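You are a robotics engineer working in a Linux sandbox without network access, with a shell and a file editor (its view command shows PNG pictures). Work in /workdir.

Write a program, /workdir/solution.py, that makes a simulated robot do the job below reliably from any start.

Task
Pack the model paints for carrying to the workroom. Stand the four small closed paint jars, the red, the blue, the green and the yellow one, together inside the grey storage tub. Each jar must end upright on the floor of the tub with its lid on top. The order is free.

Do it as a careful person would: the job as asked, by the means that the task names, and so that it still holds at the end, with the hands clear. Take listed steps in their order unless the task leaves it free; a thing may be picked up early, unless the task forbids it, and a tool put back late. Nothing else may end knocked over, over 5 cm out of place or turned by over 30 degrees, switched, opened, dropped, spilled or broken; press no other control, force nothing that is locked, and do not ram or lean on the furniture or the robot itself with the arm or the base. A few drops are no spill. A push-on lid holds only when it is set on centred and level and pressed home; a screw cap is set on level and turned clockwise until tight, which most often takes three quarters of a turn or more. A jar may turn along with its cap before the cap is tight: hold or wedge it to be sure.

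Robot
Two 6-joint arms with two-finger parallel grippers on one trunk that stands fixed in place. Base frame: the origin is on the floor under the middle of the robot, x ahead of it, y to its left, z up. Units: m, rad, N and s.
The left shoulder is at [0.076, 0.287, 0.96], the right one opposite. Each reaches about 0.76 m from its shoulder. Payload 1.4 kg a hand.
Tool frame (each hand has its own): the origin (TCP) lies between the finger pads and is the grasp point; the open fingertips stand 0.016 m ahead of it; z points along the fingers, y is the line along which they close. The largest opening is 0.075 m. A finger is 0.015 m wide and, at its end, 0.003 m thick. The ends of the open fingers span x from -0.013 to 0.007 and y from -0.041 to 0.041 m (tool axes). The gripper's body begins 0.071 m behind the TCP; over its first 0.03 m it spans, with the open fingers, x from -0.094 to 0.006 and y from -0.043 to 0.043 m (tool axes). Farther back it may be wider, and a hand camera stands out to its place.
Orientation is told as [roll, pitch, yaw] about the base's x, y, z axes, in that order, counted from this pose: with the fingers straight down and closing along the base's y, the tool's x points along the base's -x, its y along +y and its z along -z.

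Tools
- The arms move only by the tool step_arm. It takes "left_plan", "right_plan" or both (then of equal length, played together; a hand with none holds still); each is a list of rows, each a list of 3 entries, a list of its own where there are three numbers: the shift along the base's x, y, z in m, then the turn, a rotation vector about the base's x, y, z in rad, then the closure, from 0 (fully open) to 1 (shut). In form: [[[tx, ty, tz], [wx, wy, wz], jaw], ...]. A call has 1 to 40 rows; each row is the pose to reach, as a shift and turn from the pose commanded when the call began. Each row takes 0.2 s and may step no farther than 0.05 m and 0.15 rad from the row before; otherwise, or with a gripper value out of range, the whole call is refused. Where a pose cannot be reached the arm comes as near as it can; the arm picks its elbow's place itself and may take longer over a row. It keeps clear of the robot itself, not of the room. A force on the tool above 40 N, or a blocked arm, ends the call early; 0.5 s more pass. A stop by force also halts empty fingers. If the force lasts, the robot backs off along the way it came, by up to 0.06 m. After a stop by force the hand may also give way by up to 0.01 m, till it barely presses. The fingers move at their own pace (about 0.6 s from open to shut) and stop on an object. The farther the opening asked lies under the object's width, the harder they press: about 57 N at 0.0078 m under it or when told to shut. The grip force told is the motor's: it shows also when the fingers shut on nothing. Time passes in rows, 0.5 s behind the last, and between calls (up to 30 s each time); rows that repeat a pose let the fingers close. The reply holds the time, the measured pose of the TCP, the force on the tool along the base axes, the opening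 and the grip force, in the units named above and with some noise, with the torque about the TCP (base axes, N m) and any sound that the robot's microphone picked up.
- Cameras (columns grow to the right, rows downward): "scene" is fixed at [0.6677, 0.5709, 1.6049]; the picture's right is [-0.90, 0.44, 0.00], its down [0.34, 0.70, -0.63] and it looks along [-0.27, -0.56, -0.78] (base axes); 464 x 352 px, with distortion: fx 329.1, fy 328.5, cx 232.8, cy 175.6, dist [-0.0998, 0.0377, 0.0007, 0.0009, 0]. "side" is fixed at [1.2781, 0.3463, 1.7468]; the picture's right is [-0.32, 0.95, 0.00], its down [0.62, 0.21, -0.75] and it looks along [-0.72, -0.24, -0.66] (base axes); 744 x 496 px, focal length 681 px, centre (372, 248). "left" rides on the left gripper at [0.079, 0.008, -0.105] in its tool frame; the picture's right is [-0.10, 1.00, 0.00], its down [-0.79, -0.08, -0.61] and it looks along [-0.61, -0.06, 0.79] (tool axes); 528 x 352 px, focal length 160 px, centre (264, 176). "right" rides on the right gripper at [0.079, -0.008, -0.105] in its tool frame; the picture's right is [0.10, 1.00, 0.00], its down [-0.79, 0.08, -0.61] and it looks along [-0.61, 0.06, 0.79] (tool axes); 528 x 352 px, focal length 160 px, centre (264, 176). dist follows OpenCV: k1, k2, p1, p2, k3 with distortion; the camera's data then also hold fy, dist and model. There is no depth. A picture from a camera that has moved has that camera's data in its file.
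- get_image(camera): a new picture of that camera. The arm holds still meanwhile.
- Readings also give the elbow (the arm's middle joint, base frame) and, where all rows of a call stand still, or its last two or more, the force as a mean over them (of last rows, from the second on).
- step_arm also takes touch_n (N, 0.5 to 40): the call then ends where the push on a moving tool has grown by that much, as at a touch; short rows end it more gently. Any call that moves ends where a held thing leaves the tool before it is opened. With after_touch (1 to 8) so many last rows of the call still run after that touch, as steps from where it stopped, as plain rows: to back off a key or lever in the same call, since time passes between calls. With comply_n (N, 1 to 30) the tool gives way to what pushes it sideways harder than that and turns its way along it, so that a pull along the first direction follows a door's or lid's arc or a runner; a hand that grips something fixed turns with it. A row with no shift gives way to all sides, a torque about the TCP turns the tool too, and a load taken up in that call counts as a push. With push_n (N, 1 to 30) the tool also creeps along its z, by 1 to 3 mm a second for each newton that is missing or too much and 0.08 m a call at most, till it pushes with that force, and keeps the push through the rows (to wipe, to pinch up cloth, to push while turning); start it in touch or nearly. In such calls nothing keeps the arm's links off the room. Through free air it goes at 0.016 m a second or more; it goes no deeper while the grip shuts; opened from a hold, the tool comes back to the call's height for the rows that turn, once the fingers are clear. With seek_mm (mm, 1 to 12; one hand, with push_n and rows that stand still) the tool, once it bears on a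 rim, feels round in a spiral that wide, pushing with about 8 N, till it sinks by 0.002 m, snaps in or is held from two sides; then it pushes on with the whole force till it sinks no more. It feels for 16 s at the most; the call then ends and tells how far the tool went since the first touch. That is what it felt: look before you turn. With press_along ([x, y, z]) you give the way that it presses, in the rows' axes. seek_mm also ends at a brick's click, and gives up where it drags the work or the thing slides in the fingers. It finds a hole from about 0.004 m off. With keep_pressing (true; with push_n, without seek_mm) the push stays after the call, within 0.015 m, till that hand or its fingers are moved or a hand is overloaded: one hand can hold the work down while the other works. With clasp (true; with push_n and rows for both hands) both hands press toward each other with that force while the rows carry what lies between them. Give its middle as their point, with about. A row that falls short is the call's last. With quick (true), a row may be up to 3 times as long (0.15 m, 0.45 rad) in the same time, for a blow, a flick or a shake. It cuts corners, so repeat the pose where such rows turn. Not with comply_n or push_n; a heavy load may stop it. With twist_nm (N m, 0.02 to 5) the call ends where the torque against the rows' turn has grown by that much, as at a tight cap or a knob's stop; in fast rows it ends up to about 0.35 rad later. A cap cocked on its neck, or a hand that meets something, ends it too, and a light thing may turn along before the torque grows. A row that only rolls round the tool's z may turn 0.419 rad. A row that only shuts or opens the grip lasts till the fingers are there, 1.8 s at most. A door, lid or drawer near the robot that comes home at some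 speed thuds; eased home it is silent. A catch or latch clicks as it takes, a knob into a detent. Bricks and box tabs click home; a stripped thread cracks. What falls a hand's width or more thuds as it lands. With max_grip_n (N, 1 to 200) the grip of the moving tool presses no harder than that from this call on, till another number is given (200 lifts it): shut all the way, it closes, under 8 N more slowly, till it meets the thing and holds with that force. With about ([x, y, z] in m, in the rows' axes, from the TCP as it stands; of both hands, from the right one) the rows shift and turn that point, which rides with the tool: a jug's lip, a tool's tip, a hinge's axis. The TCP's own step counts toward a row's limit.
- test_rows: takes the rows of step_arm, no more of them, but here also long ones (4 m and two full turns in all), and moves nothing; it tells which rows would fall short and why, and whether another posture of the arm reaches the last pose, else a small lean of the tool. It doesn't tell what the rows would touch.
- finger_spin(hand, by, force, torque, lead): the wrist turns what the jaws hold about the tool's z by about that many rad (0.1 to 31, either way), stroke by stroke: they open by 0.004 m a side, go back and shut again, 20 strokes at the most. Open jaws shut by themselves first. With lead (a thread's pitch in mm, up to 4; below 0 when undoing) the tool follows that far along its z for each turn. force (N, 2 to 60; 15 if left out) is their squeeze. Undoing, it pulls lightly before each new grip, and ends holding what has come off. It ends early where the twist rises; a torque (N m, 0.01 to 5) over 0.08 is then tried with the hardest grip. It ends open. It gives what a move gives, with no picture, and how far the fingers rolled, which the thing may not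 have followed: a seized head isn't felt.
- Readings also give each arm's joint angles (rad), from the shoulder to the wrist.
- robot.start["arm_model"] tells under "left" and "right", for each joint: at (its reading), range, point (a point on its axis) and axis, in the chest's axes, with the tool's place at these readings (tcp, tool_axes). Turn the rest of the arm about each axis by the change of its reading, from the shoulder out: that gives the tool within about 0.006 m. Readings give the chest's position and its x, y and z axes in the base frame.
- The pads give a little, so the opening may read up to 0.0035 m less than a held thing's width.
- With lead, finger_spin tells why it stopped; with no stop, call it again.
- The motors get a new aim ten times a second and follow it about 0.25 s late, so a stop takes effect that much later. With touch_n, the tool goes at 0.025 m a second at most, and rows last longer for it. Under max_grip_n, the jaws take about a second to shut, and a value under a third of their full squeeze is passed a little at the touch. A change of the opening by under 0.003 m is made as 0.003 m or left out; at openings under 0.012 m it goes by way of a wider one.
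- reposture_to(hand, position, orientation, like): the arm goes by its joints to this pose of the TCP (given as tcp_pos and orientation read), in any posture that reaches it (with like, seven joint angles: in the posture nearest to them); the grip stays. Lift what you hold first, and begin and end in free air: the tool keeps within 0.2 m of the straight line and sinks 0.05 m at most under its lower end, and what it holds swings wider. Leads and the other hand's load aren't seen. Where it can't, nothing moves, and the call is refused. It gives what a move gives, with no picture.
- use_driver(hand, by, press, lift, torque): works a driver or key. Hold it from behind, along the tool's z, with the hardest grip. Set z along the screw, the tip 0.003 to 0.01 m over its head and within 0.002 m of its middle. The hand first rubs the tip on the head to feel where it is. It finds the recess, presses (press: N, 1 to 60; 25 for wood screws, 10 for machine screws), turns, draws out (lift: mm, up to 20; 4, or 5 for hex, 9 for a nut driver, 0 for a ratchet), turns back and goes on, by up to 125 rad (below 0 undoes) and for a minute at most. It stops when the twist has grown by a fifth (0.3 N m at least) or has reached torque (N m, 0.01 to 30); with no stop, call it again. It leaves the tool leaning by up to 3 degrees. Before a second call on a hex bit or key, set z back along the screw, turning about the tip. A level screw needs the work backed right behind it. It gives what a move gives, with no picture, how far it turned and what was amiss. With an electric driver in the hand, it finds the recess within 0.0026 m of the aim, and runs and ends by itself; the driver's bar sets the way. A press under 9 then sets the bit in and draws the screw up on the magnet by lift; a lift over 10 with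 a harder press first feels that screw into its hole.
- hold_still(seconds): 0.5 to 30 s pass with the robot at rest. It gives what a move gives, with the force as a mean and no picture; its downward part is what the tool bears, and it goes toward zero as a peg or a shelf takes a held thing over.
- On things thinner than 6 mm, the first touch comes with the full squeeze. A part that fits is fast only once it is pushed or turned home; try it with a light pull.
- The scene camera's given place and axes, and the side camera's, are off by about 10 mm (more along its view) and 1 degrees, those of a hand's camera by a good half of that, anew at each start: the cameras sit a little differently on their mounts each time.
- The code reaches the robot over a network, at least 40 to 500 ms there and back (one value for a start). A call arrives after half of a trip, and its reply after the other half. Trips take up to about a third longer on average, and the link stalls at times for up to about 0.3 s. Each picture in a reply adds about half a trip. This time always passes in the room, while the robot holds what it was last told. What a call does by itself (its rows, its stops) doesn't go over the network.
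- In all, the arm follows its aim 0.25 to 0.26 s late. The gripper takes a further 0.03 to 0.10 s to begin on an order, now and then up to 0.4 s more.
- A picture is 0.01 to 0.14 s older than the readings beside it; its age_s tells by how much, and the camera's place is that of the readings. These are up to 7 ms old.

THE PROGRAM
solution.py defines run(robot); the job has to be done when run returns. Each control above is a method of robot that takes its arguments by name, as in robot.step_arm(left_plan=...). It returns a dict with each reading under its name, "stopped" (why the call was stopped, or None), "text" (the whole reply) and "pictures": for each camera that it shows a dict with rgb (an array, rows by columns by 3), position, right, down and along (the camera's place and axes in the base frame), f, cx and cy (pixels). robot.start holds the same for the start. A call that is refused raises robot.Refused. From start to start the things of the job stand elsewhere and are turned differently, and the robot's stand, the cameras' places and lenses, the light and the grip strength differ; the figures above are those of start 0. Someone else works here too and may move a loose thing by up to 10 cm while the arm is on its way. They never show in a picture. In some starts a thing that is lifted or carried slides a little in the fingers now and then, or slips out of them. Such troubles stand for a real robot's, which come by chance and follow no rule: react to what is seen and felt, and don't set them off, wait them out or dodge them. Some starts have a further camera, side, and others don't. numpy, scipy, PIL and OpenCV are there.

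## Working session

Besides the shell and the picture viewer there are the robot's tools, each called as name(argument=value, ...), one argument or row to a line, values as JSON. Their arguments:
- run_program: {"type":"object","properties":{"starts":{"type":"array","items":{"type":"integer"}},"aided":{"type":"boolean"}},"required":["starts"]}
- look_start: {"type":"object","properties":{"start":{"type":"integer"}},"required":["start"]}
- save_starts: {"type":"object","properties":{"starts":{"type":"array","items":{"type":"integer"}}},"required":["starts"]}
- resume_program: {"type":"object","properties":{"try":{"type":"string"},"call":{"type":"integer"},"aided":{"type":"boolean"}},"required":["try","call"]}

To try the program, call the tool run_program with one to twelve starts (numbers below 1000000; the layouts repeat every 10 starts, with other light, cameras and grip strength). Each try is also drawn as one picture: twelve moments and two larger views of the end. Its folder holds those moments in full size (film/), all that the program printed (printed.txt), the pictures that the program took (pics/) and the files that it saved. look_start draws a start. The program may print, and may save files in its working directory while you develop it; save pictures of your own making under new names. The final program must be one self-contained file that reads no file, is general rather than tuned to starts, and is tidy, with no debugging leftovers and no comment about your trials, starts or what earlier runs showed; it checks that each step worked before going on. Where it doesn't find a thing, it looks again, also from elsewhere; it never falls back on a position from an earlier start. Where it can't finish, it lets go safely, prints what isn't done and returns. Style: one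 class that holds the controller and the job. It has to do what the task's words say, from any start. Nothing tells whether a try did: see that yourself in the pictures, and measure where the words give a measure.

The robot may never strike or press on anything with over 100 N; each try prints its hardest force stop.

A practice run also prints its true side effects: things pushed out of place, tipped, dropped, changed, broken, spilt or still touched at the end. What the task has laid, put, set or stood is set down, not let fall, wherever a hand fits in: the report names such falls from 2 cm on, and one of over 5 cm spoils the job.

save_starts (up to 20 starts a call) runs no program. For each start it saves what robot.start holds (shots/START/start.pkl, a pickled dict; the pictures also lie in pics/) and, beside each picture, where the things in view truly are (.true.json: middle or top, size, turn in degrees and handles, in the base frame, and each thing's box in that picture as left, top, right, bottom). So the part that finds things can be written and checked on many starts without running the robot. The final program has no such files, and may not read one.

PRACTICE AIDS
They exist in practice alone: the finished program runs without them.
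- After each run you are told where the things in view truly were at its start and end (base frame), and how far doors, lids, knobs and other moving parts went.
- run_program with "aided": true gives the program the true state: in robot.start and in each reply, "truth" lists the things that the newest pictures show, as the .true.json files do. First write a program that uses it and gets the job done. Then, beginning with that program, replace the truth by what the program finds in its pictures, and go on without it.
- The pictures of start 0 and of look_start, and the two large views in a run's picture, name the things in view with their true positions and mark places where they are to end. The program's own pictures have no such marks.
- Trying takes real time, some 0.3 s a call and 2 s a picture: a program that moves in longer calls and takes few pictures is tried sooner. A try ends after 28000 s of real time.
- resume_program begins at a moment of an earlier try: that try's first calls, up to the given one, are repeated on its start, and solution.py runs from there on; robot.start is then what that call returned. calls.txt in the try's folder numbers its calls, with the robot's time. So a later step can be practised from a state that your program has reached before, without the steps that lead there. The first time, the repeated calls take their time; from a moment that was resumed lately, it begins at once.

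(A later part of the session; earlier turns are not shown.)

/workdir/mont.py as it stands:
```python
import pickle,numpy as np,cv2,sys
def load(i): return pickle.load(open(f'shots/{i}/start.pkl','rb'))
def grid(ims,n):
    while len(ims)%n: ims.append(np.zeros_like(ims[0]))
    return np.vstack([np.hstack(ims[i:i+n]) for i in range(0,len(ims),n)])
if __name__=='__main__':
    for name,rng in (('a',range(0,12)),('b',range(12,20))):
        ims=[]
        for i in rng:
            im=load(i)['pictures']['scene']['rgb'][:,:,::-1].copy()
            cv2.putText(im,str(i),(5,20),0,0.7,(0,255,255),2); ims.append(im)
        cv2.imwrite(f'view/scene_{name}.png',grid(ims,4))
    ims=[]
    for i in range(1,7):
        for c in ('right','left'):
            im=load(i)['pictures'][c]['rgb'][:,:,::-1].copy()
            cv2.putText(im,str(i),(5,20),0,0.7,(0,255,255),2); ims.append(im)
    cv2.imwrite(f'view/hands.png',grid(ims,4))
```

View /workdir/view/scene_a.png

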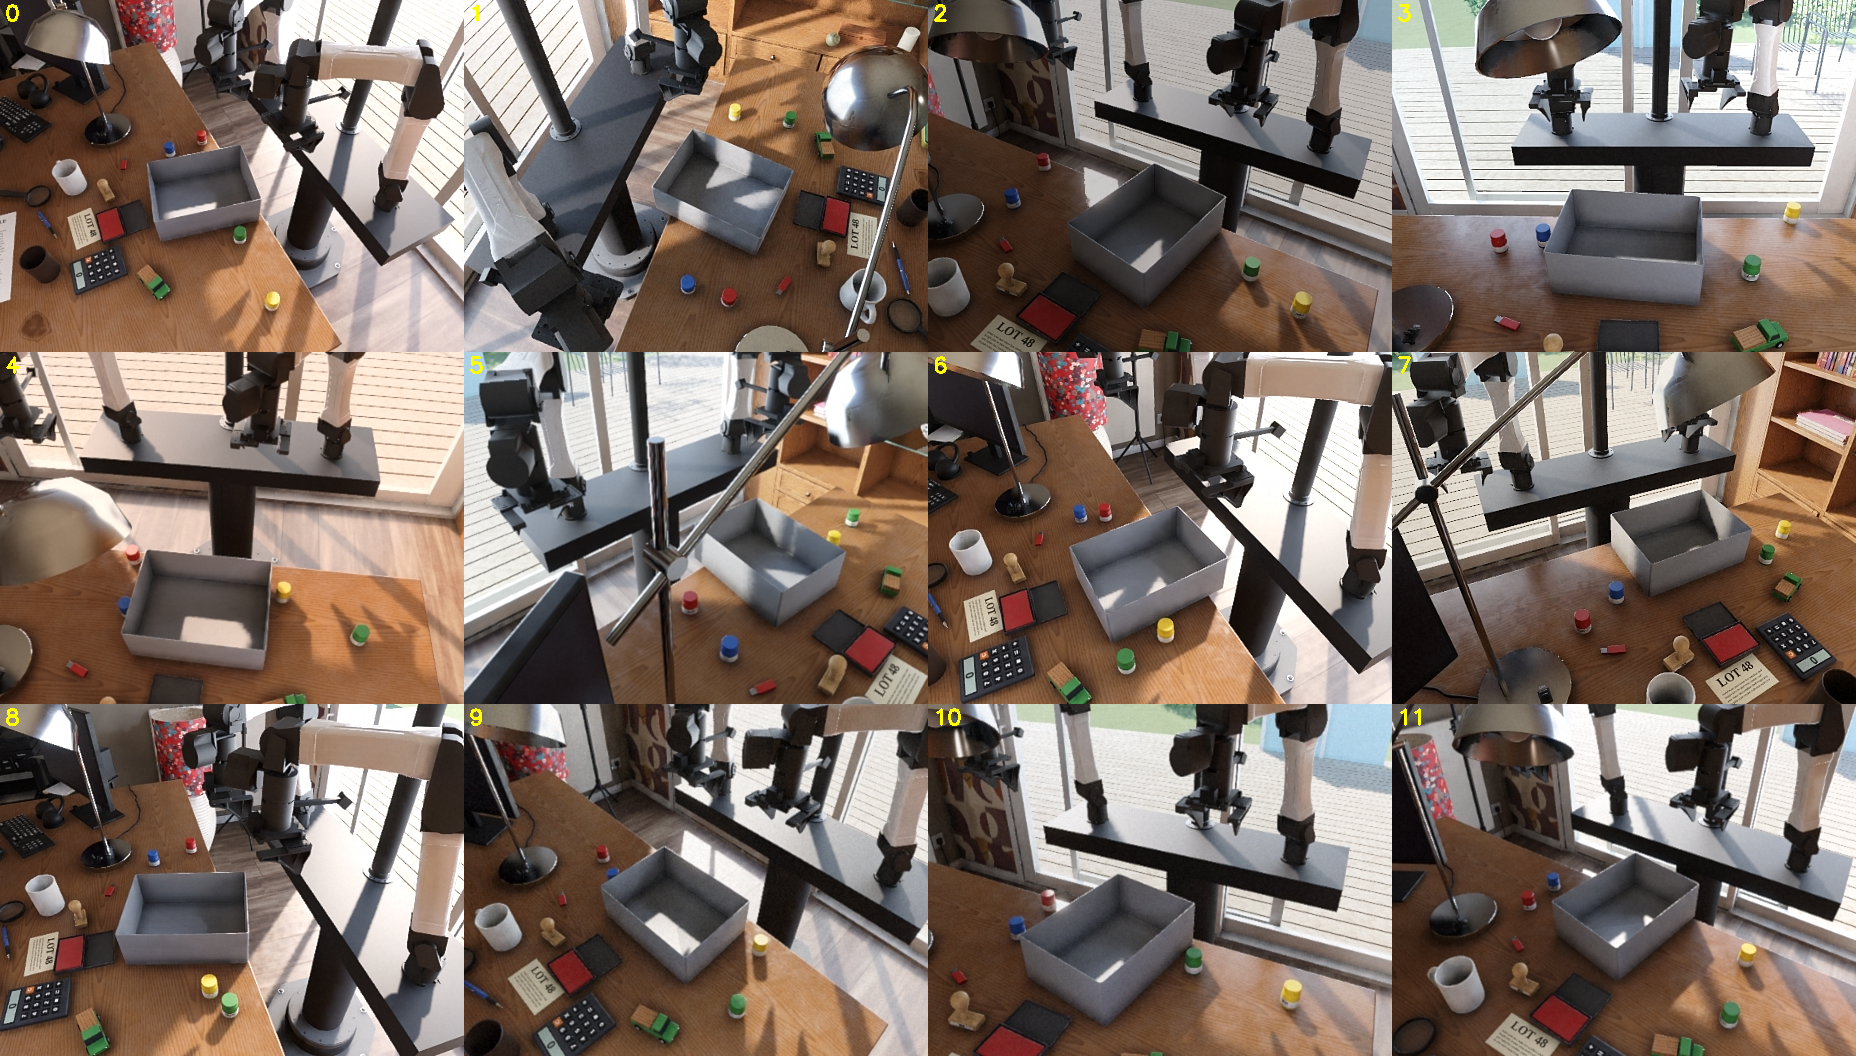

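View /workdir/view/scene_b.png

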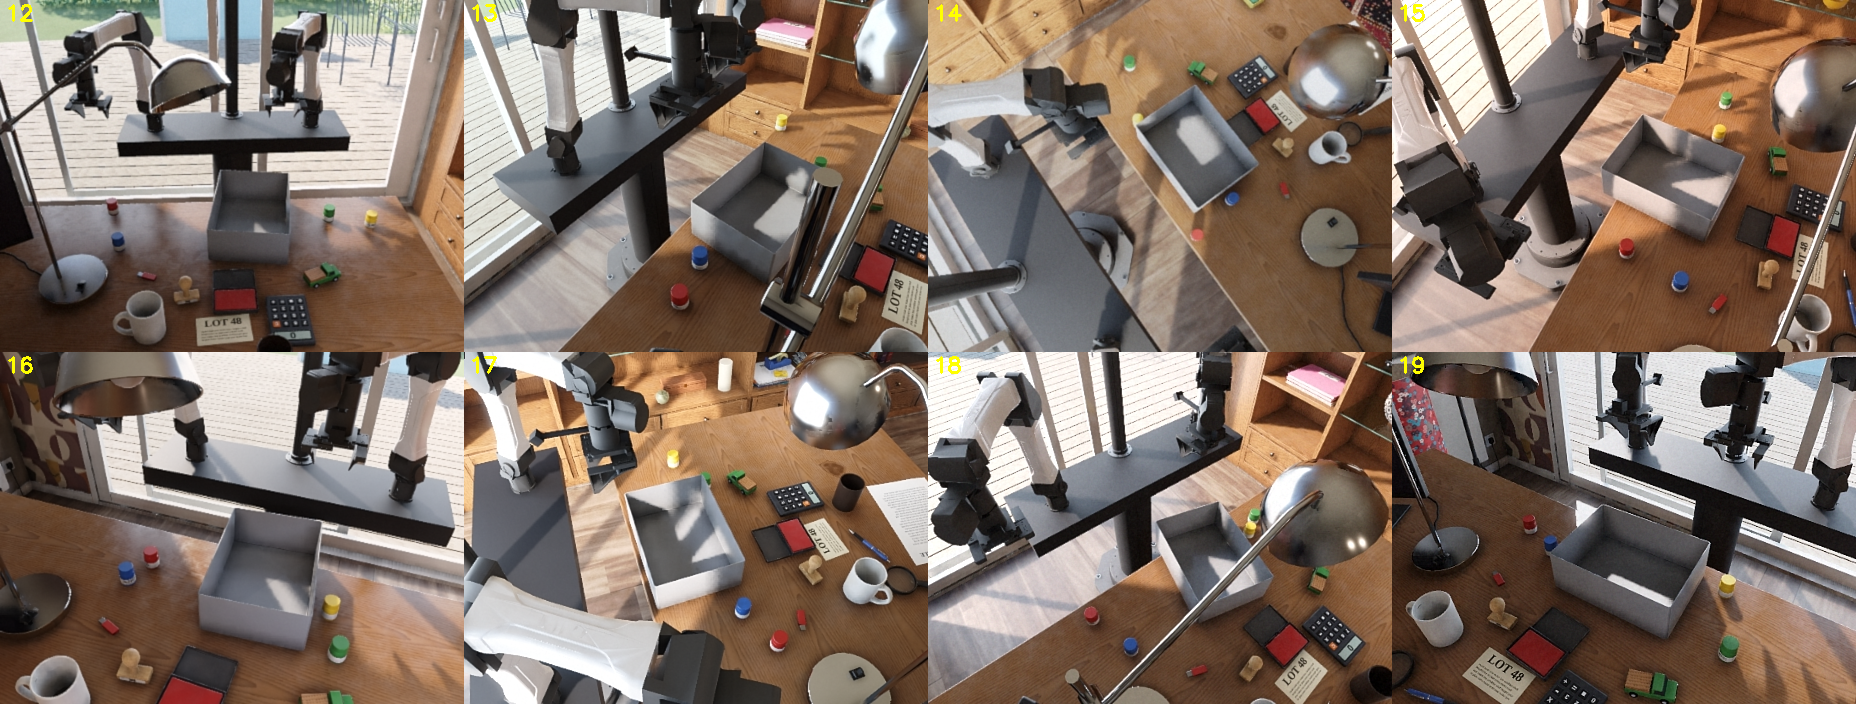

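View /workdir/view/hands.png

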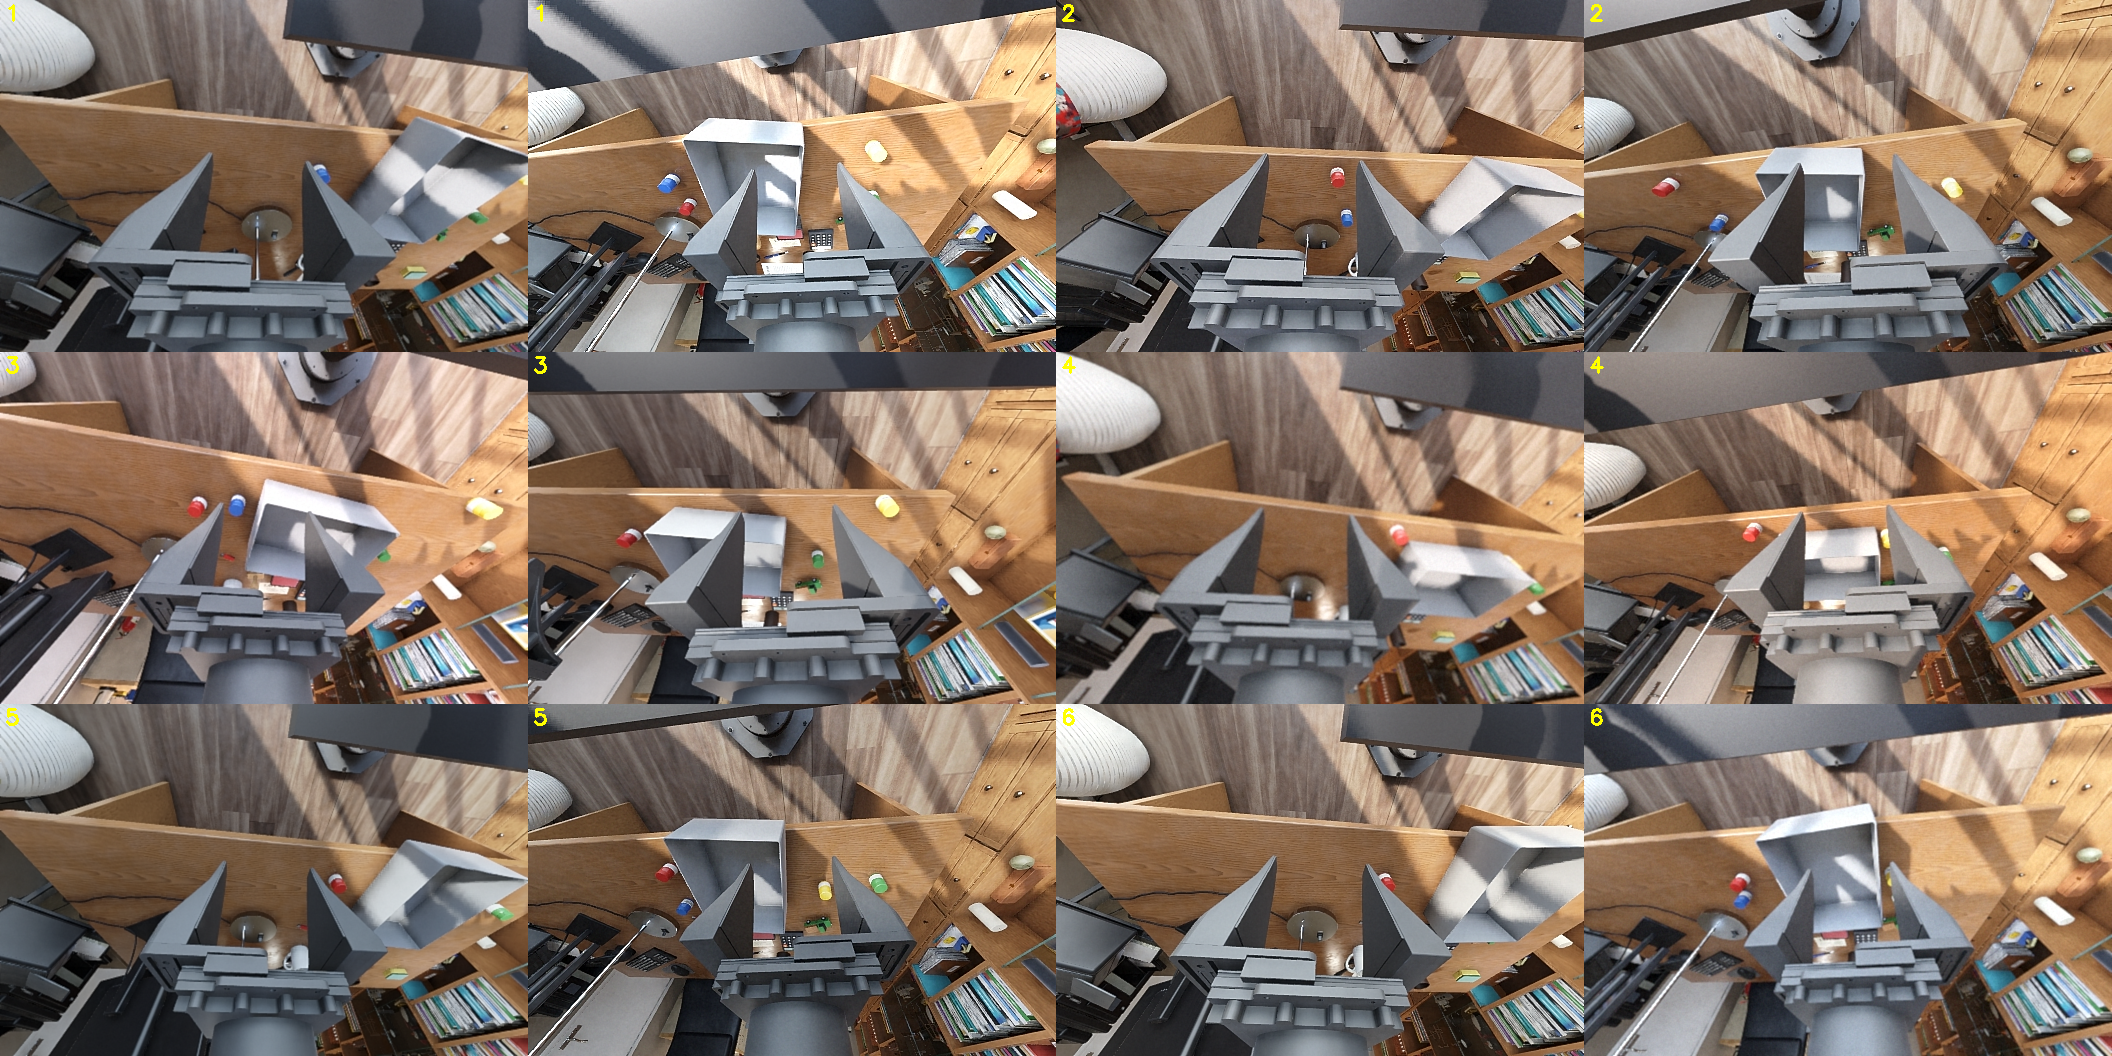

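```bash
cd /workdir; cat > z.py <<'E'
from mont import *
import json
ims=[]
for i in range(0,20):
    s=load(i)
    for c in ['side']:
        t=json.load(open(f'shots/{i}/pics/000_{c}.true.json'))
        im=s['pictures'][c]['rgb'][:,:,::-1]
        im=cv2.copyMakeBorder(im,40,40,40,40,0)
        for th in t['things']:
            if th['name']=='paint pot' and i<8:
                b=th['box'];u=(b[0]+b[2])//2+40;v=(b[1]+b[3])//2+40
                ims.append(cv2.resize(im[v-24:v+24,u-24:u+24],(192,192),interpolation=cv2.INTER_CUBIC))
    print(i,s['pictures']['side']['position'],s['pictures']['side']['rgb'].shape,s['pictures']['side']['f'],s['pictures']['left']['f'],s['pictures']['right']['f'],s['pictures']['scene']['f'])
    names=set()
    for c in s['pictures']:
        for th in json.load(open(f'shots/{i}/pics/000_{c}.true.json'))['things']:
            if th['name'] not in('paint pot','tub','storage tub'): names.add((th['name'],str(th.get('centre')),str(th.get('size'))))
    print('   ',names)
cv2.imwrite('view/z.png',grid(ims,8))
cv2.imwrite('view/z2.png',grid([load(i)['pictures']['side']['rgb'][:,:,::-1] for i in (1,2,3,7)],2))
E
python3 z.py
```

```text
0 [1.2781 0.3463 1.7468] (496, 744, 3) 681.4 160.2 160.2 329.1
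    set()
1 [0.6913 0.7499 1.8392] (496, 744, 3) 681.4 160.2 160.2 388.0
    set()
2 [ 0.6122 -1.0727  1.6495] (496, 744, 3) 681.4 160.2 160.2 398.9
    set()
3 [ 0.7439 -0.8759  1.7503] (496, 744, 3) 681.4 160.2 160.2 397.3
    set()Traceback (most recent call last):
  File "/workdir/z.py", line 12, in <module>
    b=th['box'];u=(b[0]+b[2])//2+40;v=(b[1]+b[3])//2+40
      ~~^^^^^^^
KeyError: 'box'
```

View /workdir/view/z.png

```text
The path /workdir/view/z.png does not exist. Please provide a valid path.
```

View /workdir/view/z2.png

```text
The path /workdir/view/z2.png does not exist. Please provide a valid path.
```

```bash
cd /workdir; sed -i "s/and i<8:/and i<8 and 'box' in th:/" z.py; python3 z.py
```

```text
0 [1.2781 0.3463 1.7468] (496, 744, 3) 681.4 160.2 160.2 329.1
    set()
1 [0.6913 0.7499 1.8392] (496, 744, 3) 681.4 160.2 160.2 388.0
    set()
2 [ 0.6122 -1.0727  1.6495] (496, 744, 3) 681.4 160.2 160.2 398.9
    set()
3 [ 0.7439 -0.8759  1.7503] (496, 744, 3) 681.4 160.2 160.2 397.3
    set()
4 [ 0.5949 -0.6044  1.6432] (496, 744, 3) 681.4 160.2 160.2 416.2
    set()
5 [ 0.1734 -0.4954  1.6851] (496, 744, 3) 681.4 160.2 160.2 388.1
    set()
6 [1.2027 0.7619 1.9976] (496, 744, 3) 681.4 160.2 160.2 351.3
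    set()
7 [0.6997 0.4293 1.6479] (496, 744, 3) 513.1 160.2 160.2 365.1
    {('computer power button', '[0.642, -0.575, 0.891]', 'None'), ('desk lamp', '[0.655, -0.45, 1.041]', '[0.176, 0.176, 0.57]')}
8 [ 0.9675 -0.4371  1.4174] (496, 744, 3) 543.1 160.2 160.2 331.9
    set()
9 [1.2706 0.8607 1.9018] (496, 744, 3) 681.4 160.2 160.2 344.7
    set()
10 [1.8419 0.1728 1.7372] (496, 744, 3) 681.4 160.2 160.2 427.1
    set()
11 [ 1.1012 -0.2307  1.4118] (496, 744, 3) 635.2 160.2 160.2 364.9
    set()
12 [ 0.4331 -0.8096  1.4269] (496, 744, 3) 524.4 160.2 160.2 427.1
    set()
13 [1.1455 0.0104 1.4017] (496, 744, 3) 681.4 160.2 160.2 349.8
    set()
14 [1.0328 0.085  1.6291] (496, 744, 3) 662.1 160.2 160.2 357.0
    set()
15 [ 1.1924 -0.0708  1.3914] (496, 744, 3) 668.5 160.2 160.2 390.0
    set()
16 [0.3802 0.5832 1.4298] (496, 744, 3) 566.3 160.2 160.2 388.6
    set()
17 [0.9521 0.0369 1.6519] (496, 744, 3) 681.4 160.2 160.2 403.5
    {('desk lamp', '[0.655, -0.45, 1.041]', '[0.176, 0.176, 0.57]')}
18 [1.0461 0.1894 1.3871] (496, 744, 3) 681.4 160.2 160.2 325.2
    set()
19 [0.3064 0.6213 1.9081] (496, 744, 3) 681.4 160.2 160.2 363.1
    set()
```

View /workdir/view/z.png

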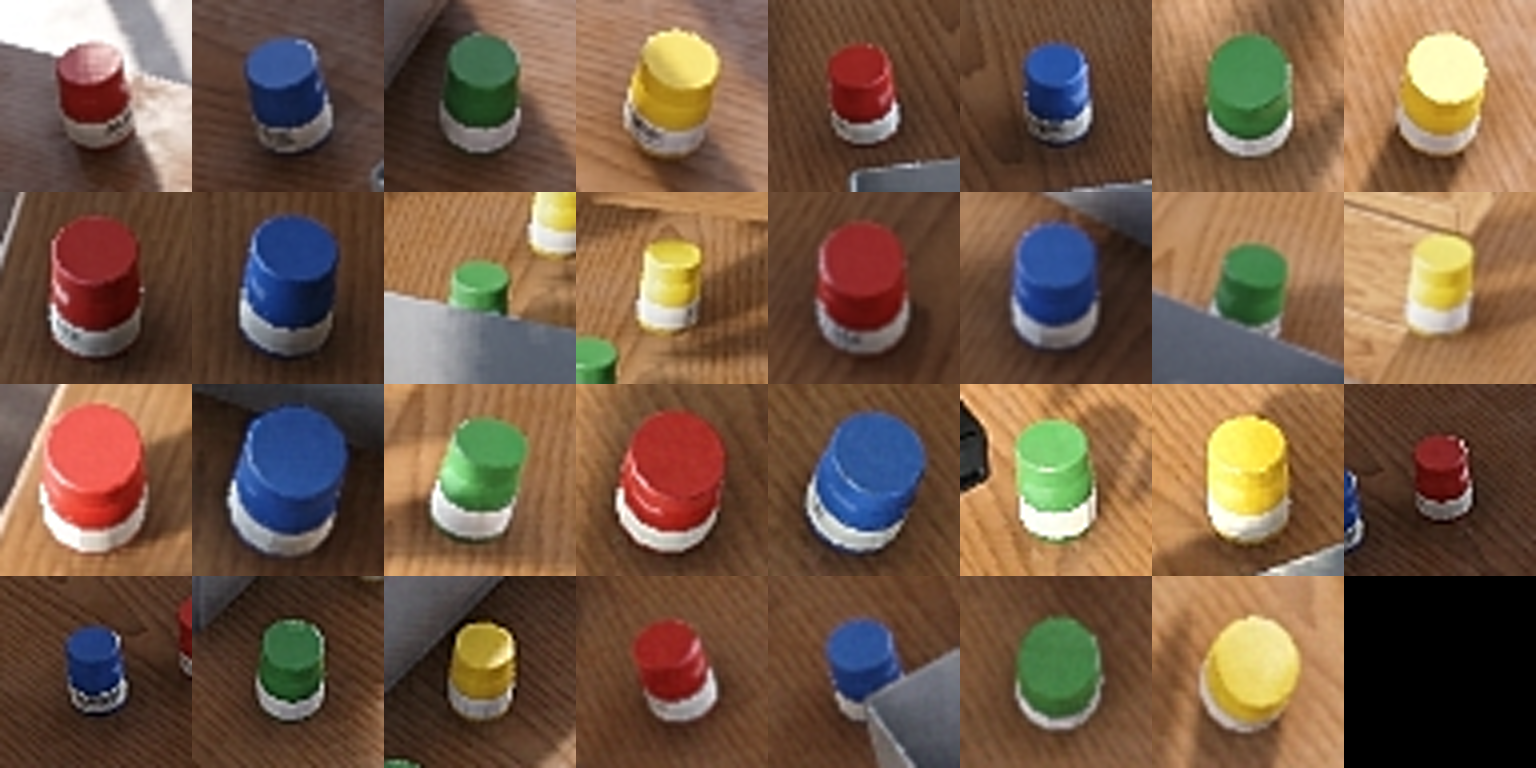

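View /workdir/view/z2.png

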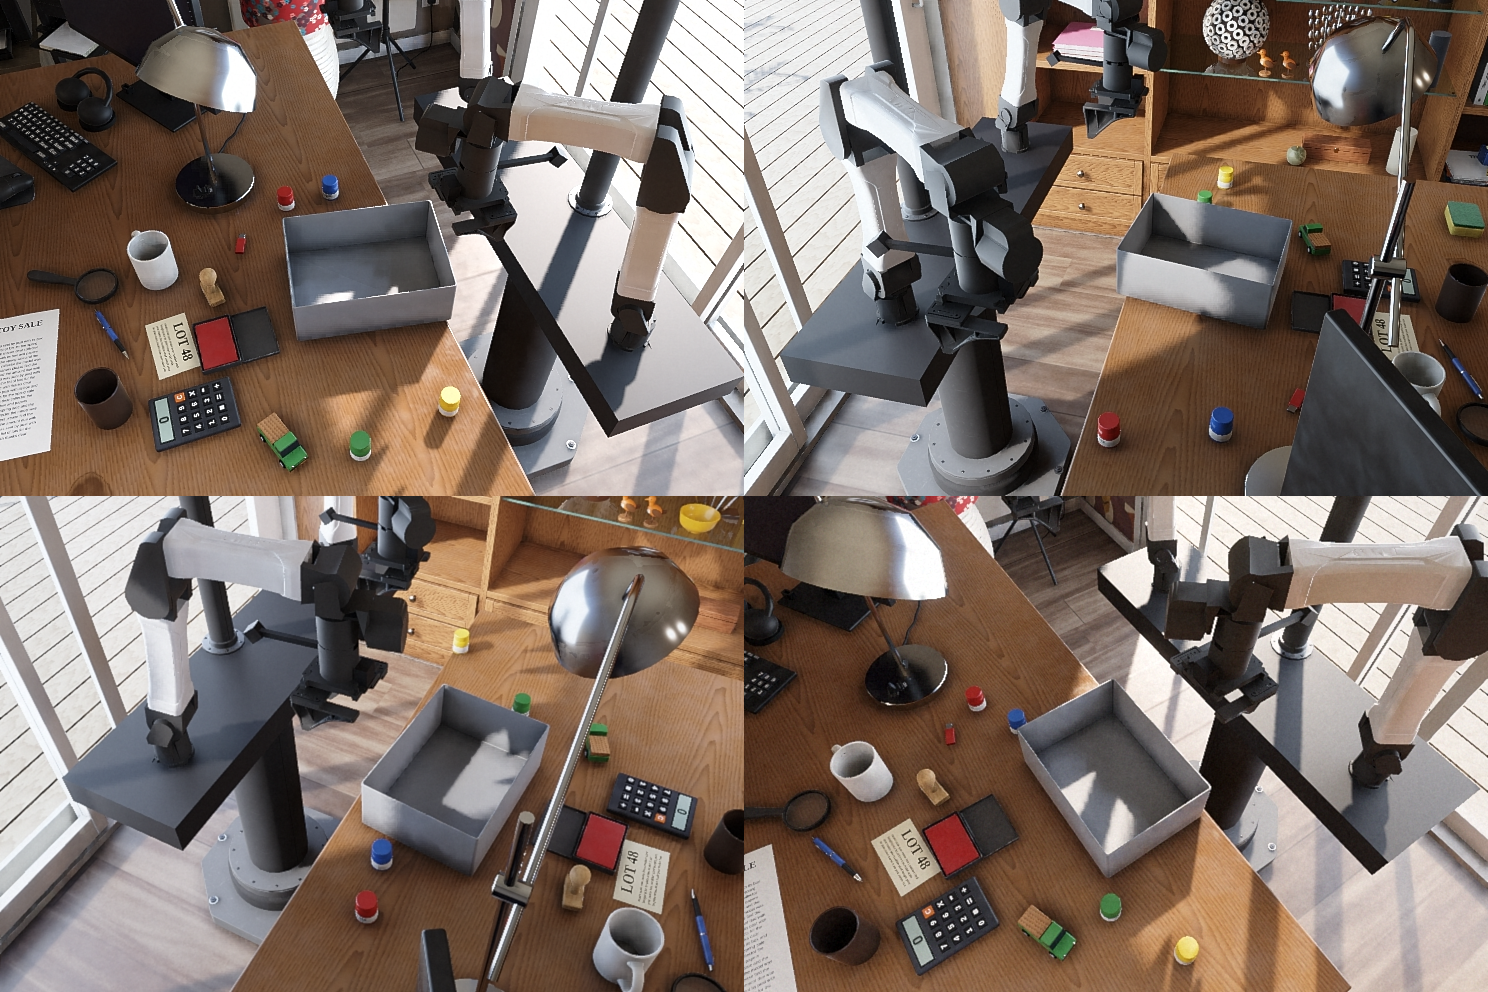

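```bash
cd /workdir; cat > lib.py <<'E'
import pickle,json,numpy as np,cv2
from scipy.spatial.transform import Rotation as Rot
from scipy.optimize import least_squares
np.set_printoptions(precision=4,suppress=True,linewidth=160)
def load(i): return pickle.load(open(f'/workdir/shots/{i}/start.pkl','rb'))
def truth(i,c): return json.load(open(f'/workdir/shots/{i}/pics/000_{c}.true.json'))['things']
def grid(ims,n):
    ims=list(ims)
    while len(ims)%n: ims.append(np.zeros_like(ims[0]))
    return np.vstack([np.hstack(ims[i:i+n]) for i in range(0,len(ims),n)])
def camR(p): return np.array([p['right'],p['down'],p['along']],float).T
def proj(p,X,R=None,t=None):
    R=camR(p) if R is None else R; t=np.array(p['position']) if t is None else t
    q=(np.atleast_2d(X)-t)@R; x=q[:,0]/q[:,2]; y=q[:,1]/q[:,2]
    if 'dist' in p:
        k1,k2,p1,p2,k3=p['dist']; r=x*x+y*y; g=1+k1*r+k2*r*r+k3*r**3
        x,y=x*g+2*p1*x*y+p2*(r+2*x*x),y*g+p1*(r+2*y*y)+2*p2*x*y
    return np.c_[p['f']*x+p['cx'],p.get('fy',p['f'])*y+p['cy']]
def ray(p,u,v):
    K=np.array([[p['f'],0,p['cx']],[0,p.get('fy',p['f']),p['cy']],[0,0,1]])
    q=cv2.undistortPoints(np.array([[[u,v]]],float),K,np.array(p.get('dist',np.zeros(5)),float))[0,0]
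    d=camR(p)@np.r_[q,1]; return d/np.linalg.norm(d)
def corners(th):
    s=np.array(th['size'])/2; R=Rot.from_euler('z',th['yaw'],degrees=True).as_matrix()
    return np.array([[a,b,c] for a in(-1,1) for b in (-1,1) for c in(-1,1)])*s@R.T+th['centre']
def tri(obs):
    A=np.zeros((3,3));b=np.zeros(3)
    for p,u,v in obs:
        d=ray(p,u,v);M=np.eye(3)-np.outer(d,d);A+=M;b+=M@p['position']
    return np.linalg.solve(A,b)
E
cat > e1.py <<'E'
from lib import *
for i in range(20):
  s=load(i)
  for c in ('left','right'):
    p=s['pictures'][c];T=[t for t in truth(i,c) if 'box' in t and t['name'] in('paint pot','storage tub') and t['box'][0]>0 and t['box'][2]<527]
    if len(T)<4: continue
    def res(x):
        R=Rot.from_rotvec(x[:3]).as_matrix()@camR(p);t=p['position']+x[3:6];r=[]
        for th in T:
            uv=proj(p,corners(th),R,t);b=np.r_[uv.min(0),uv.max(0)]-th['box']
            r+=list(b) if th['name']!='paint pot' else [(b[0]+b[2])/2,(b[1]+b[3])/2]
        return np.r_[r,x[3:6]/0.05]
    o=least_squares(res,np.zeros(6))
    tcp=np.array(s[c+'_tcp_pos']); d=Rot.from_rotvec(o.x[:3]).apply(tcp-p['position'])+p['position']+o.x[3:6]-tcp
    print(i,c,len(T),np.degrees(o.x[:3]).round(1),(o.x[3:]*1000).round(0),'tcp',(d*1000).round(0),np.abs(o.fun).max().round(1))
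P=lambda i,c:load(i)['pictures'][c]
print('lamp 7',tri([(P(7,'side'),119,62),(P(17,'scene'),840-464,398-352)]))
print('lamp 3',tri([(P(3,'side'),624,613-496),(P(3,'scene'),1548-1392,36)]))
print('lamp 2',tri([(P(2,'side'),1370-744,76),(P(12,'scene'),188,93)]))
print('lamp 1',tri([(P(1,'side'),197,82),(P(1,'scene'),875-464,99),(P(11,'scene'),1514-1392,738-704)]))
E
python3 e1.py
```

```text
0 left 5 [ 0.5  1.5 -0.3] [-3.  4. 14.] tcp [-6.  5. 12.] 0.6
0 right 4 [-1.4 -3.9 -3.1] [-34.  11.  -2.] tcp [-26.   4.   4.] 2.1
1 left 5 [-0.8 -0.9 -1.9] [-12.  -4.  -2.] tcp [-11.  -8.  -0.] 1.8
2 left 4 [ 0.   0.2 -2.2] [ 4.  3. -8.] tcp [ 3.  0. -9.] 0.4
3 left 4 [-1.2  0.6  5.5] [ 3. -7. -3.] tcp [ 3. -2. -4.] 0.3
3 right 5 [-1.6 -3.6  3.1] [-15.  -2.  -3.] tcp [-9. -1.  2.] 4.4
4 left 4 [-1.5 -2.4 -1.9] [-27.  -1.  10.] tcp [-23.  -6.  14.] 7.8
4 right 4 [-1.6  7.   0.3] [  4. -14.  80.] tcp [-10. -16.  71.] 3.5
5 left 5 [-2.2 -1.2  1.4] [-6. -2.  7.] tcp [-3. -4.  9.] 0.5
6 left 4 [-0.1  1.4  0.4] [ 0.  1. 27.] tcp [-2.  1. 25.] 1.9
7 left 5 [-0.7  1.8  0.6] [-1. -5. 19.] tcp [-4. -5. 16.] 2.7
8 left 5 [-2.7 -1.   0.7] [-3. -8. -1.] tcp [ -1. -12.   1.] 2.3
8 right 5 [ 2.2 -1.9 -1.1] [-20.  10.  -9.] tcp [-16.  13.  -6.] 3.6
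9 left 4 [ 2.  -3.4  2.4] [-21. -17.   1.] tcp [-14. -10.   6.] 3.4
9 right 5 [ 0.2 -2.5 -2.6] [-15.  15.  -2.] tcp [-11.  12.   1.] 1.3
10 left 5 [ 0.2  1.1 -0.6] [8. 4. 0.] tcp [ 6.  4. -1.] 0.3
11 left 5 [-1.  -0.1 -1.9] [-4.  9. -1.] tcp [-4.  4. -1.] 0.5
12 left 4 [ 0.3  1.2 -2. ] [ 5.  3. -8.] tcp [  2.   1. -10.] 0.4
13 left 4 [-1.5  0.5  4.1] [-1. -3.  1.] tcp [-2.  0.  0.] 0.4
13 right 5 [-2.  -2.2  2.8] [-19.   0.  -6.] tcp [-16.   1.  -3.] 1.6
14 right 4 [-2.5  7.8  0.2] [  2. -33.  97.] tcp [-13. -37.  87.] 4.6
15 left 5 [-1.2  0.6  0.5] [21. -7.  5.] tcp [20. -9.  4.] 1.4
16 left 5 [-0.1 -2.5  1.6] [ -4. -10.  -9.] tcp [ 0. -8. -6.] 1.1
18 left 5 [-2.7 -1.4  1.5] [-6. -3.  7.] tcp [-4. -6.  9.] 4.4
19 left 5 [ 1.8 -2.8  3.4] [ -5. -21.  -6.] tcp [ -0. -13.  -2.] 4.5
19 right 5 [ 0.6 -1.7 -2.4] [-13.   8.   3.] tcp [-10.   6.   5.] 3.3
lamp 7 [ 0.6631 -0.1089  1.29  ]
lamp 3 [ 0.7152 -0.1541  1.2751]
lamp 2 [ 0.7451 -0.113   1.2697]
lamp 1 [ 0.6616 -0.0503  1.2609]
```

```bash
cd /workdir; cat > solution.py <<'E'
import numpy as np, pickle
from scipy.spatial.transform import Rotation as Rot
np.set_printoptions(precision=4,suppress=True,linewidth=160)
class C:
    def __init__(s,robot):
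        s.r=robot; s.st=robot.start; s.jaw={'left':0,'right':0}; s.log=[]
    def pos(s,h): return np.array(s.st[h+'_tcp_pos'])
    def rot(s,h): return Rot.from_euler('xyz',s.st[h+'_orientation'])
    def move(s,h,p=None,yaw=None,jaw=None,step=0.03,hold=1,**kw):
        d=np.zeros(3) if p is None else np.array(p)-s.pos(h)
        w=np.zeros(3) if yaw is None else (Rot.from_euler('z',yaw)*s.rot(h).inv()).as_rotvec()
        if jaw is not None: s.jaw[h]=jaw
        n=int(max(1,np.ceil(np.linalg.norm(d)/step),np.ceil(np.linalg.norm(w)/0.13)))
        rows=[[(d*k/n).tolist(),(w*k/n).tolist(),s.jaw[h]] for k in range(1,n+1)]
        rows+=[rows[-1]]*hold
        s.st=s.r.step_arm(**{h+'_plan':rows},**kw)
        print(s.st['clock'],h,'to',None if p is None else np.array(p),yaw,'at',s.pos(h),s.st[h+'_orientation'],'F',s.st[h+'_contact_force'],'gap',s.st[h+'_finger_gap'],s.st[h+'_finger_force'],s.st['stopped'],list(s.st['pictures']))
    def pic(s,c,tag=''):
        o=s.r.get_image(camera=c); s.log.append((tag,c,o,s.st)); return o
def run(robot):
    s=C(robot)
    T=robot.start['truth']; print(T)
    if isinstance(T,dict): T=T['things']
    pots=[t['centre'] for t in T if t['name']=='paint pot']; tub=[t for t in T if t['name']=='storage tub'][0]
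    h='left'
    try:
        j=np.array(pots[3])
        s.move(h,[j[0],j[1],0.98],0); print(s.st['text']); o=s.pic(h); print(o.keys(),o['text'])
        for z in (0.92,0.87,0.84):
            s.move(h,[j[0],j[1],z],0); s.move(h,[j[0],j[1],z],0); s.pic(h,'hover')
        s.pic('side');s.pic('scene')
        for yaw in (-0.6,0.97,1.57):
            s.move(h,[j[0],j[1],0.86],yaw); s.move(h,[j[0],j[1],0.86],yaw); s.pic(h,'hover'); s.pic('side');s.pic('scene')
        s.move(h,[j[0],j[1],0.85],0); s.move(h,[j[0],j[1],0.85],0,jaw=0.2); s.pic(h,'hover')
        s.move(h,[j[0],j[1],0.79],0,step=0.01,touch_n=12); s.pic(h,'down'); print(s.st['text'])
        s.move(h,jaw=1,hold=4,max_grip_n=30); s.pic(h,'grip');s.pic('side');s.pic('scene'); print(s.st['text'])
        s.move(h,[j[0],j[1],0.94],0); s.pic(h,'lift')
        c=tub['centre']
        s.move(h,[c[0],c[1]+0.02,0.94],0); s.pic(h,'over')
        s.move(h,[c[0],c[1]+0.02,0.83],0,step=0.02); s.pic(h,'in')
        for k in range(14):
            s.move(h,s.pos(h)+[0,0,-0.004],hold=2)
        s.pic(h,'set')
        s.move(h,jaw=0.25,hold=3); s.pic(h,'rel')
        s.move(h,s.pos(h)+[0,0,0.14],step=0.02); s.pic(h,'up')
    finally:
        pickle.dump(s.log,open('log.pkl','wb'))
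E
```

```text
(no output)
```

run_program(
  starts=[11],
  aided=true,
)

```text
start 11: the program ran to its end; ended at 69 s after 62 calls; force stops 0; side effects: none; picture: runs/002_start11/film.png
truly, at the start (base frame, m): paint pot middle [0.521, -0.285, 0.78], turned 73.0 degrees; tub top [0.426, -0.022, 0.76], turned -10.0 degrees; paint pot middle [0.419, -0.286, 0.78], turned 122.0 degrees; paint pot middle [0.55, 0.305, 0.78], turned 57.0 degrees; paint pot middle [0.379, 0.28, 0.78], turned -86.0 degrees; storage tub middle [0.426, -0.022, 0.811], turned -10.0 degrees
truly, at the end (base frame, m): paint pot middle [0.521, -0.285, 0.78], turned 73.0 degrees; tub top [0.426, -0.022, 0.76], turned -10.0 degrees; paint pot middle [0.419, -0.286, 0.78], turned 122.0 degrees; paint pot middle [0.55, 0.305, 0.78], turned 57.0 degrees; paint pot middle [0.422, -0.003, 0.784], turned -85.0 degrees; storage tub middle [0.426, -0.022, 0.811], turned -10.0 degrees; ink pad middle [0.7, 0.02, 0.764], turned 90.0 degrees; usb stick middle [0.64, -0.21, 0.76], turned 160.0 degrees; rubber stamp middle [0.72, -0.1, 0.795], turned 100.0 degrees; calculator plus key middle [0.752, 0.112, 0.771], slid to -0.0 (shut 0.0, open 0.002); model lorry middle [0.67, 0.25, 0.776], turned 110.0 degrees; calculator equals key middle [0.752, 0.134, 0.771], slid to -0.0 (shut 0.0, open 0.002); calculator point key middle [0.752, 0.156, 0.771], slid to -0.0 (shut 0.0, open 0.002); calculator minus key middle [0.774, 0.112, 0.771], slid to -0.0 (shut 0.0, open 0.002); calculator zero key middle [0.752, 0.178, 0.771], slid to -0.0 (shut 0.0, open 0.002); calculator three key middle [0.774, 0.134, 0.771], slid to -0.0 (shut 0.0, open 0.002)
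truly, parts that move: calculator zero key slides from 0 (shut) to 2 (open) mm: -0 at the start, -0 to -0 on the way, -0 at the end; calculator point key slides from 0 (shut) to 2 (open) mm: -0 at the start, -0 to -0 on the way, -0 at the end; calculator equals key slides from 0 (shut) to 2 (open) mm: -0 at the start, -0 to -0 on the way, -0 at the end; calculator one key slides from 0 (shut) to 2 (open) mm: -0 at the start, -0 to -0 on the way, -0 at the end; calculator plus key slides from 0 (shut) to 2 (open) mm: -0 at the start, -0 to -0 on the way, -0 at the end; calculator three key slides from 0 (shut) to 2 (open) mm: -0 at the start, -0 to -0 on the way, -0 at the end; calculator minus key slides from 0 (shut) to 2 (open) mm: -0 at the start, -0 to -0 on the way, -0 at the end; calculator two key slides from 0 (shut) to 2 (open) mm: -0 at the start, -0 to -0 on the way, -0 at the end
8.1 None []
42.5 left to [ 0.426 -0.002  0.94 ] 0 at [0.4142 0.0532 0.9474] [-0.009, -0.01, 0.0] F [-10.3, 6.9, -5.3] gap 0.0341 27.8 None []
45.1 left to [ 0.426 -0.002  0.83 ] 0 at [0.425  0.0007 0.8284] [0.002, 0.0, -0.001] F [-6.7, 6.0, -1.3] gap 0.0341 28.0 None []
46.8 left to [0.425  0.0007 0.8244] None at [ 0.4265 -0.0004  0.8247] [-0.002, -0.003, -0.002] F [-4.5, 3.3, -1.3] gap 0.0341 27.9 None []
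48.0 left to [ 0.4265 -0.0004  0.8207] None at [ 0.4262 -0.0015  0.8199] [-0.002, -0.007, -0.002] F [1.9, -0.8, -0.2] gap 0.0338 27.9 None []
49.4 left to [ 0.4262 -0.0015  0.8159] None at [ 0.4268 -0.002   0.8181] [-0.005, -0.011, -0.002] F [0.7, 0.1, -0.2] gap 0.0338 27.5 None []
50.6 left to [ 0.4268 -0.002   0.8141] None at [ 0.4275 -0.0025  0.8151] [-0.007, -0.012, -0.002] F [0.3, 0.7, 1.2] gap 0.0338 28.3 None []
52.0 left to [ 0.4275 -0.0025  0.8111] None at [ 0.4269 -0.0024  0.8102] [-0.005, -0.012, -0.002] F [0.2, 0.5, 1.5] gap 0.0338 28.5 None []
53.2 left to [ 0.4269 -0.0024  0.8062] None at [ 0.4265 -0.0022  0.8065] [-0.005, -0.011, -0.002] F [-1.5, 1.5, 1.0] gap 0.0338 28.2 None []
54.6 left to [ 0.4265 -0.0022  0.8025] None at [ 0.4262 -0.002   0.8019] [-0.005, -0.011, -0.002] F [-0.5, 1.0, -0.2] gap 0.0338 28.0 None []
55.9 left to [ 0.4262 -0.002   0.7979] None at [ 0.4268 -0.0024  0.7989] [-0.005, -0.012, -0.002] F [0.3, 0.4, 0.7] gap 0.0338 28.0 None []
57.2 left to [ 0.4268 -0.0024  0.7949] None at [ 0.4264 -0.0022  0.7936] [-0.004, -0.011, -0.002] F [-1.7, 0.9, 0.6] gap 0.0338 28.4 None []
58.5 left to [ 0.4264 -0.0022  0.7896] None at [ 0.4264 -0.0023  0.7935] [-0.005, -0.011, -0.002] F [0.4, -0.4, 2.2] gap 0.0338 27.1 None []
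59.8 left to [ 0.4264 -0.0023  0.7895] None at [ 0.4263 -0.0024  0.7933] [-0.005, -0.011, -0.002] F [3.5, -1.2, 4.5] gap 0.0338 27.9 None []
61.2 left to [ 0.4263 -0.0024  0.7893] None at [ 0.4263 -0.0024  0.7932] [-0.005, -0.011, -0.002] F [4.5, -2.8, 6.1] gap 0.0338 28.2 None []
62.5 left to [ 0.4263 -0.0024  0.7892] None at [ 0.4261 -0.0025  0.793 ] [-0.005, -0.011, -0.002] F [5.9, -3.8, 7.3] gap 0.0338 28.0 None []
63.8 left to [ 0.4261 -0.0025  0.789 ] None at [ 0.4262 -0.0025  0.7929] [-0.005, -0.011, -0.002] F [4.1, -3.6, 8.2] gap 0.0338 27.9 None []
66.0 left to None None at [ 0.4278 -0.0034  0.7808] [-0.012, -0.019, -0.002] F [-1.7, 1.6, 2.4] gap 0.0558 0.0 None []
68.4 left to [ 0.4278 -0.0034  0.9208] None at [ 0.4231 -0.0001  0.874 ] [0.011, 0.011, -0.003] F [4.5, -2.6, -1.0] gap 0.0558 0.1 None []
```

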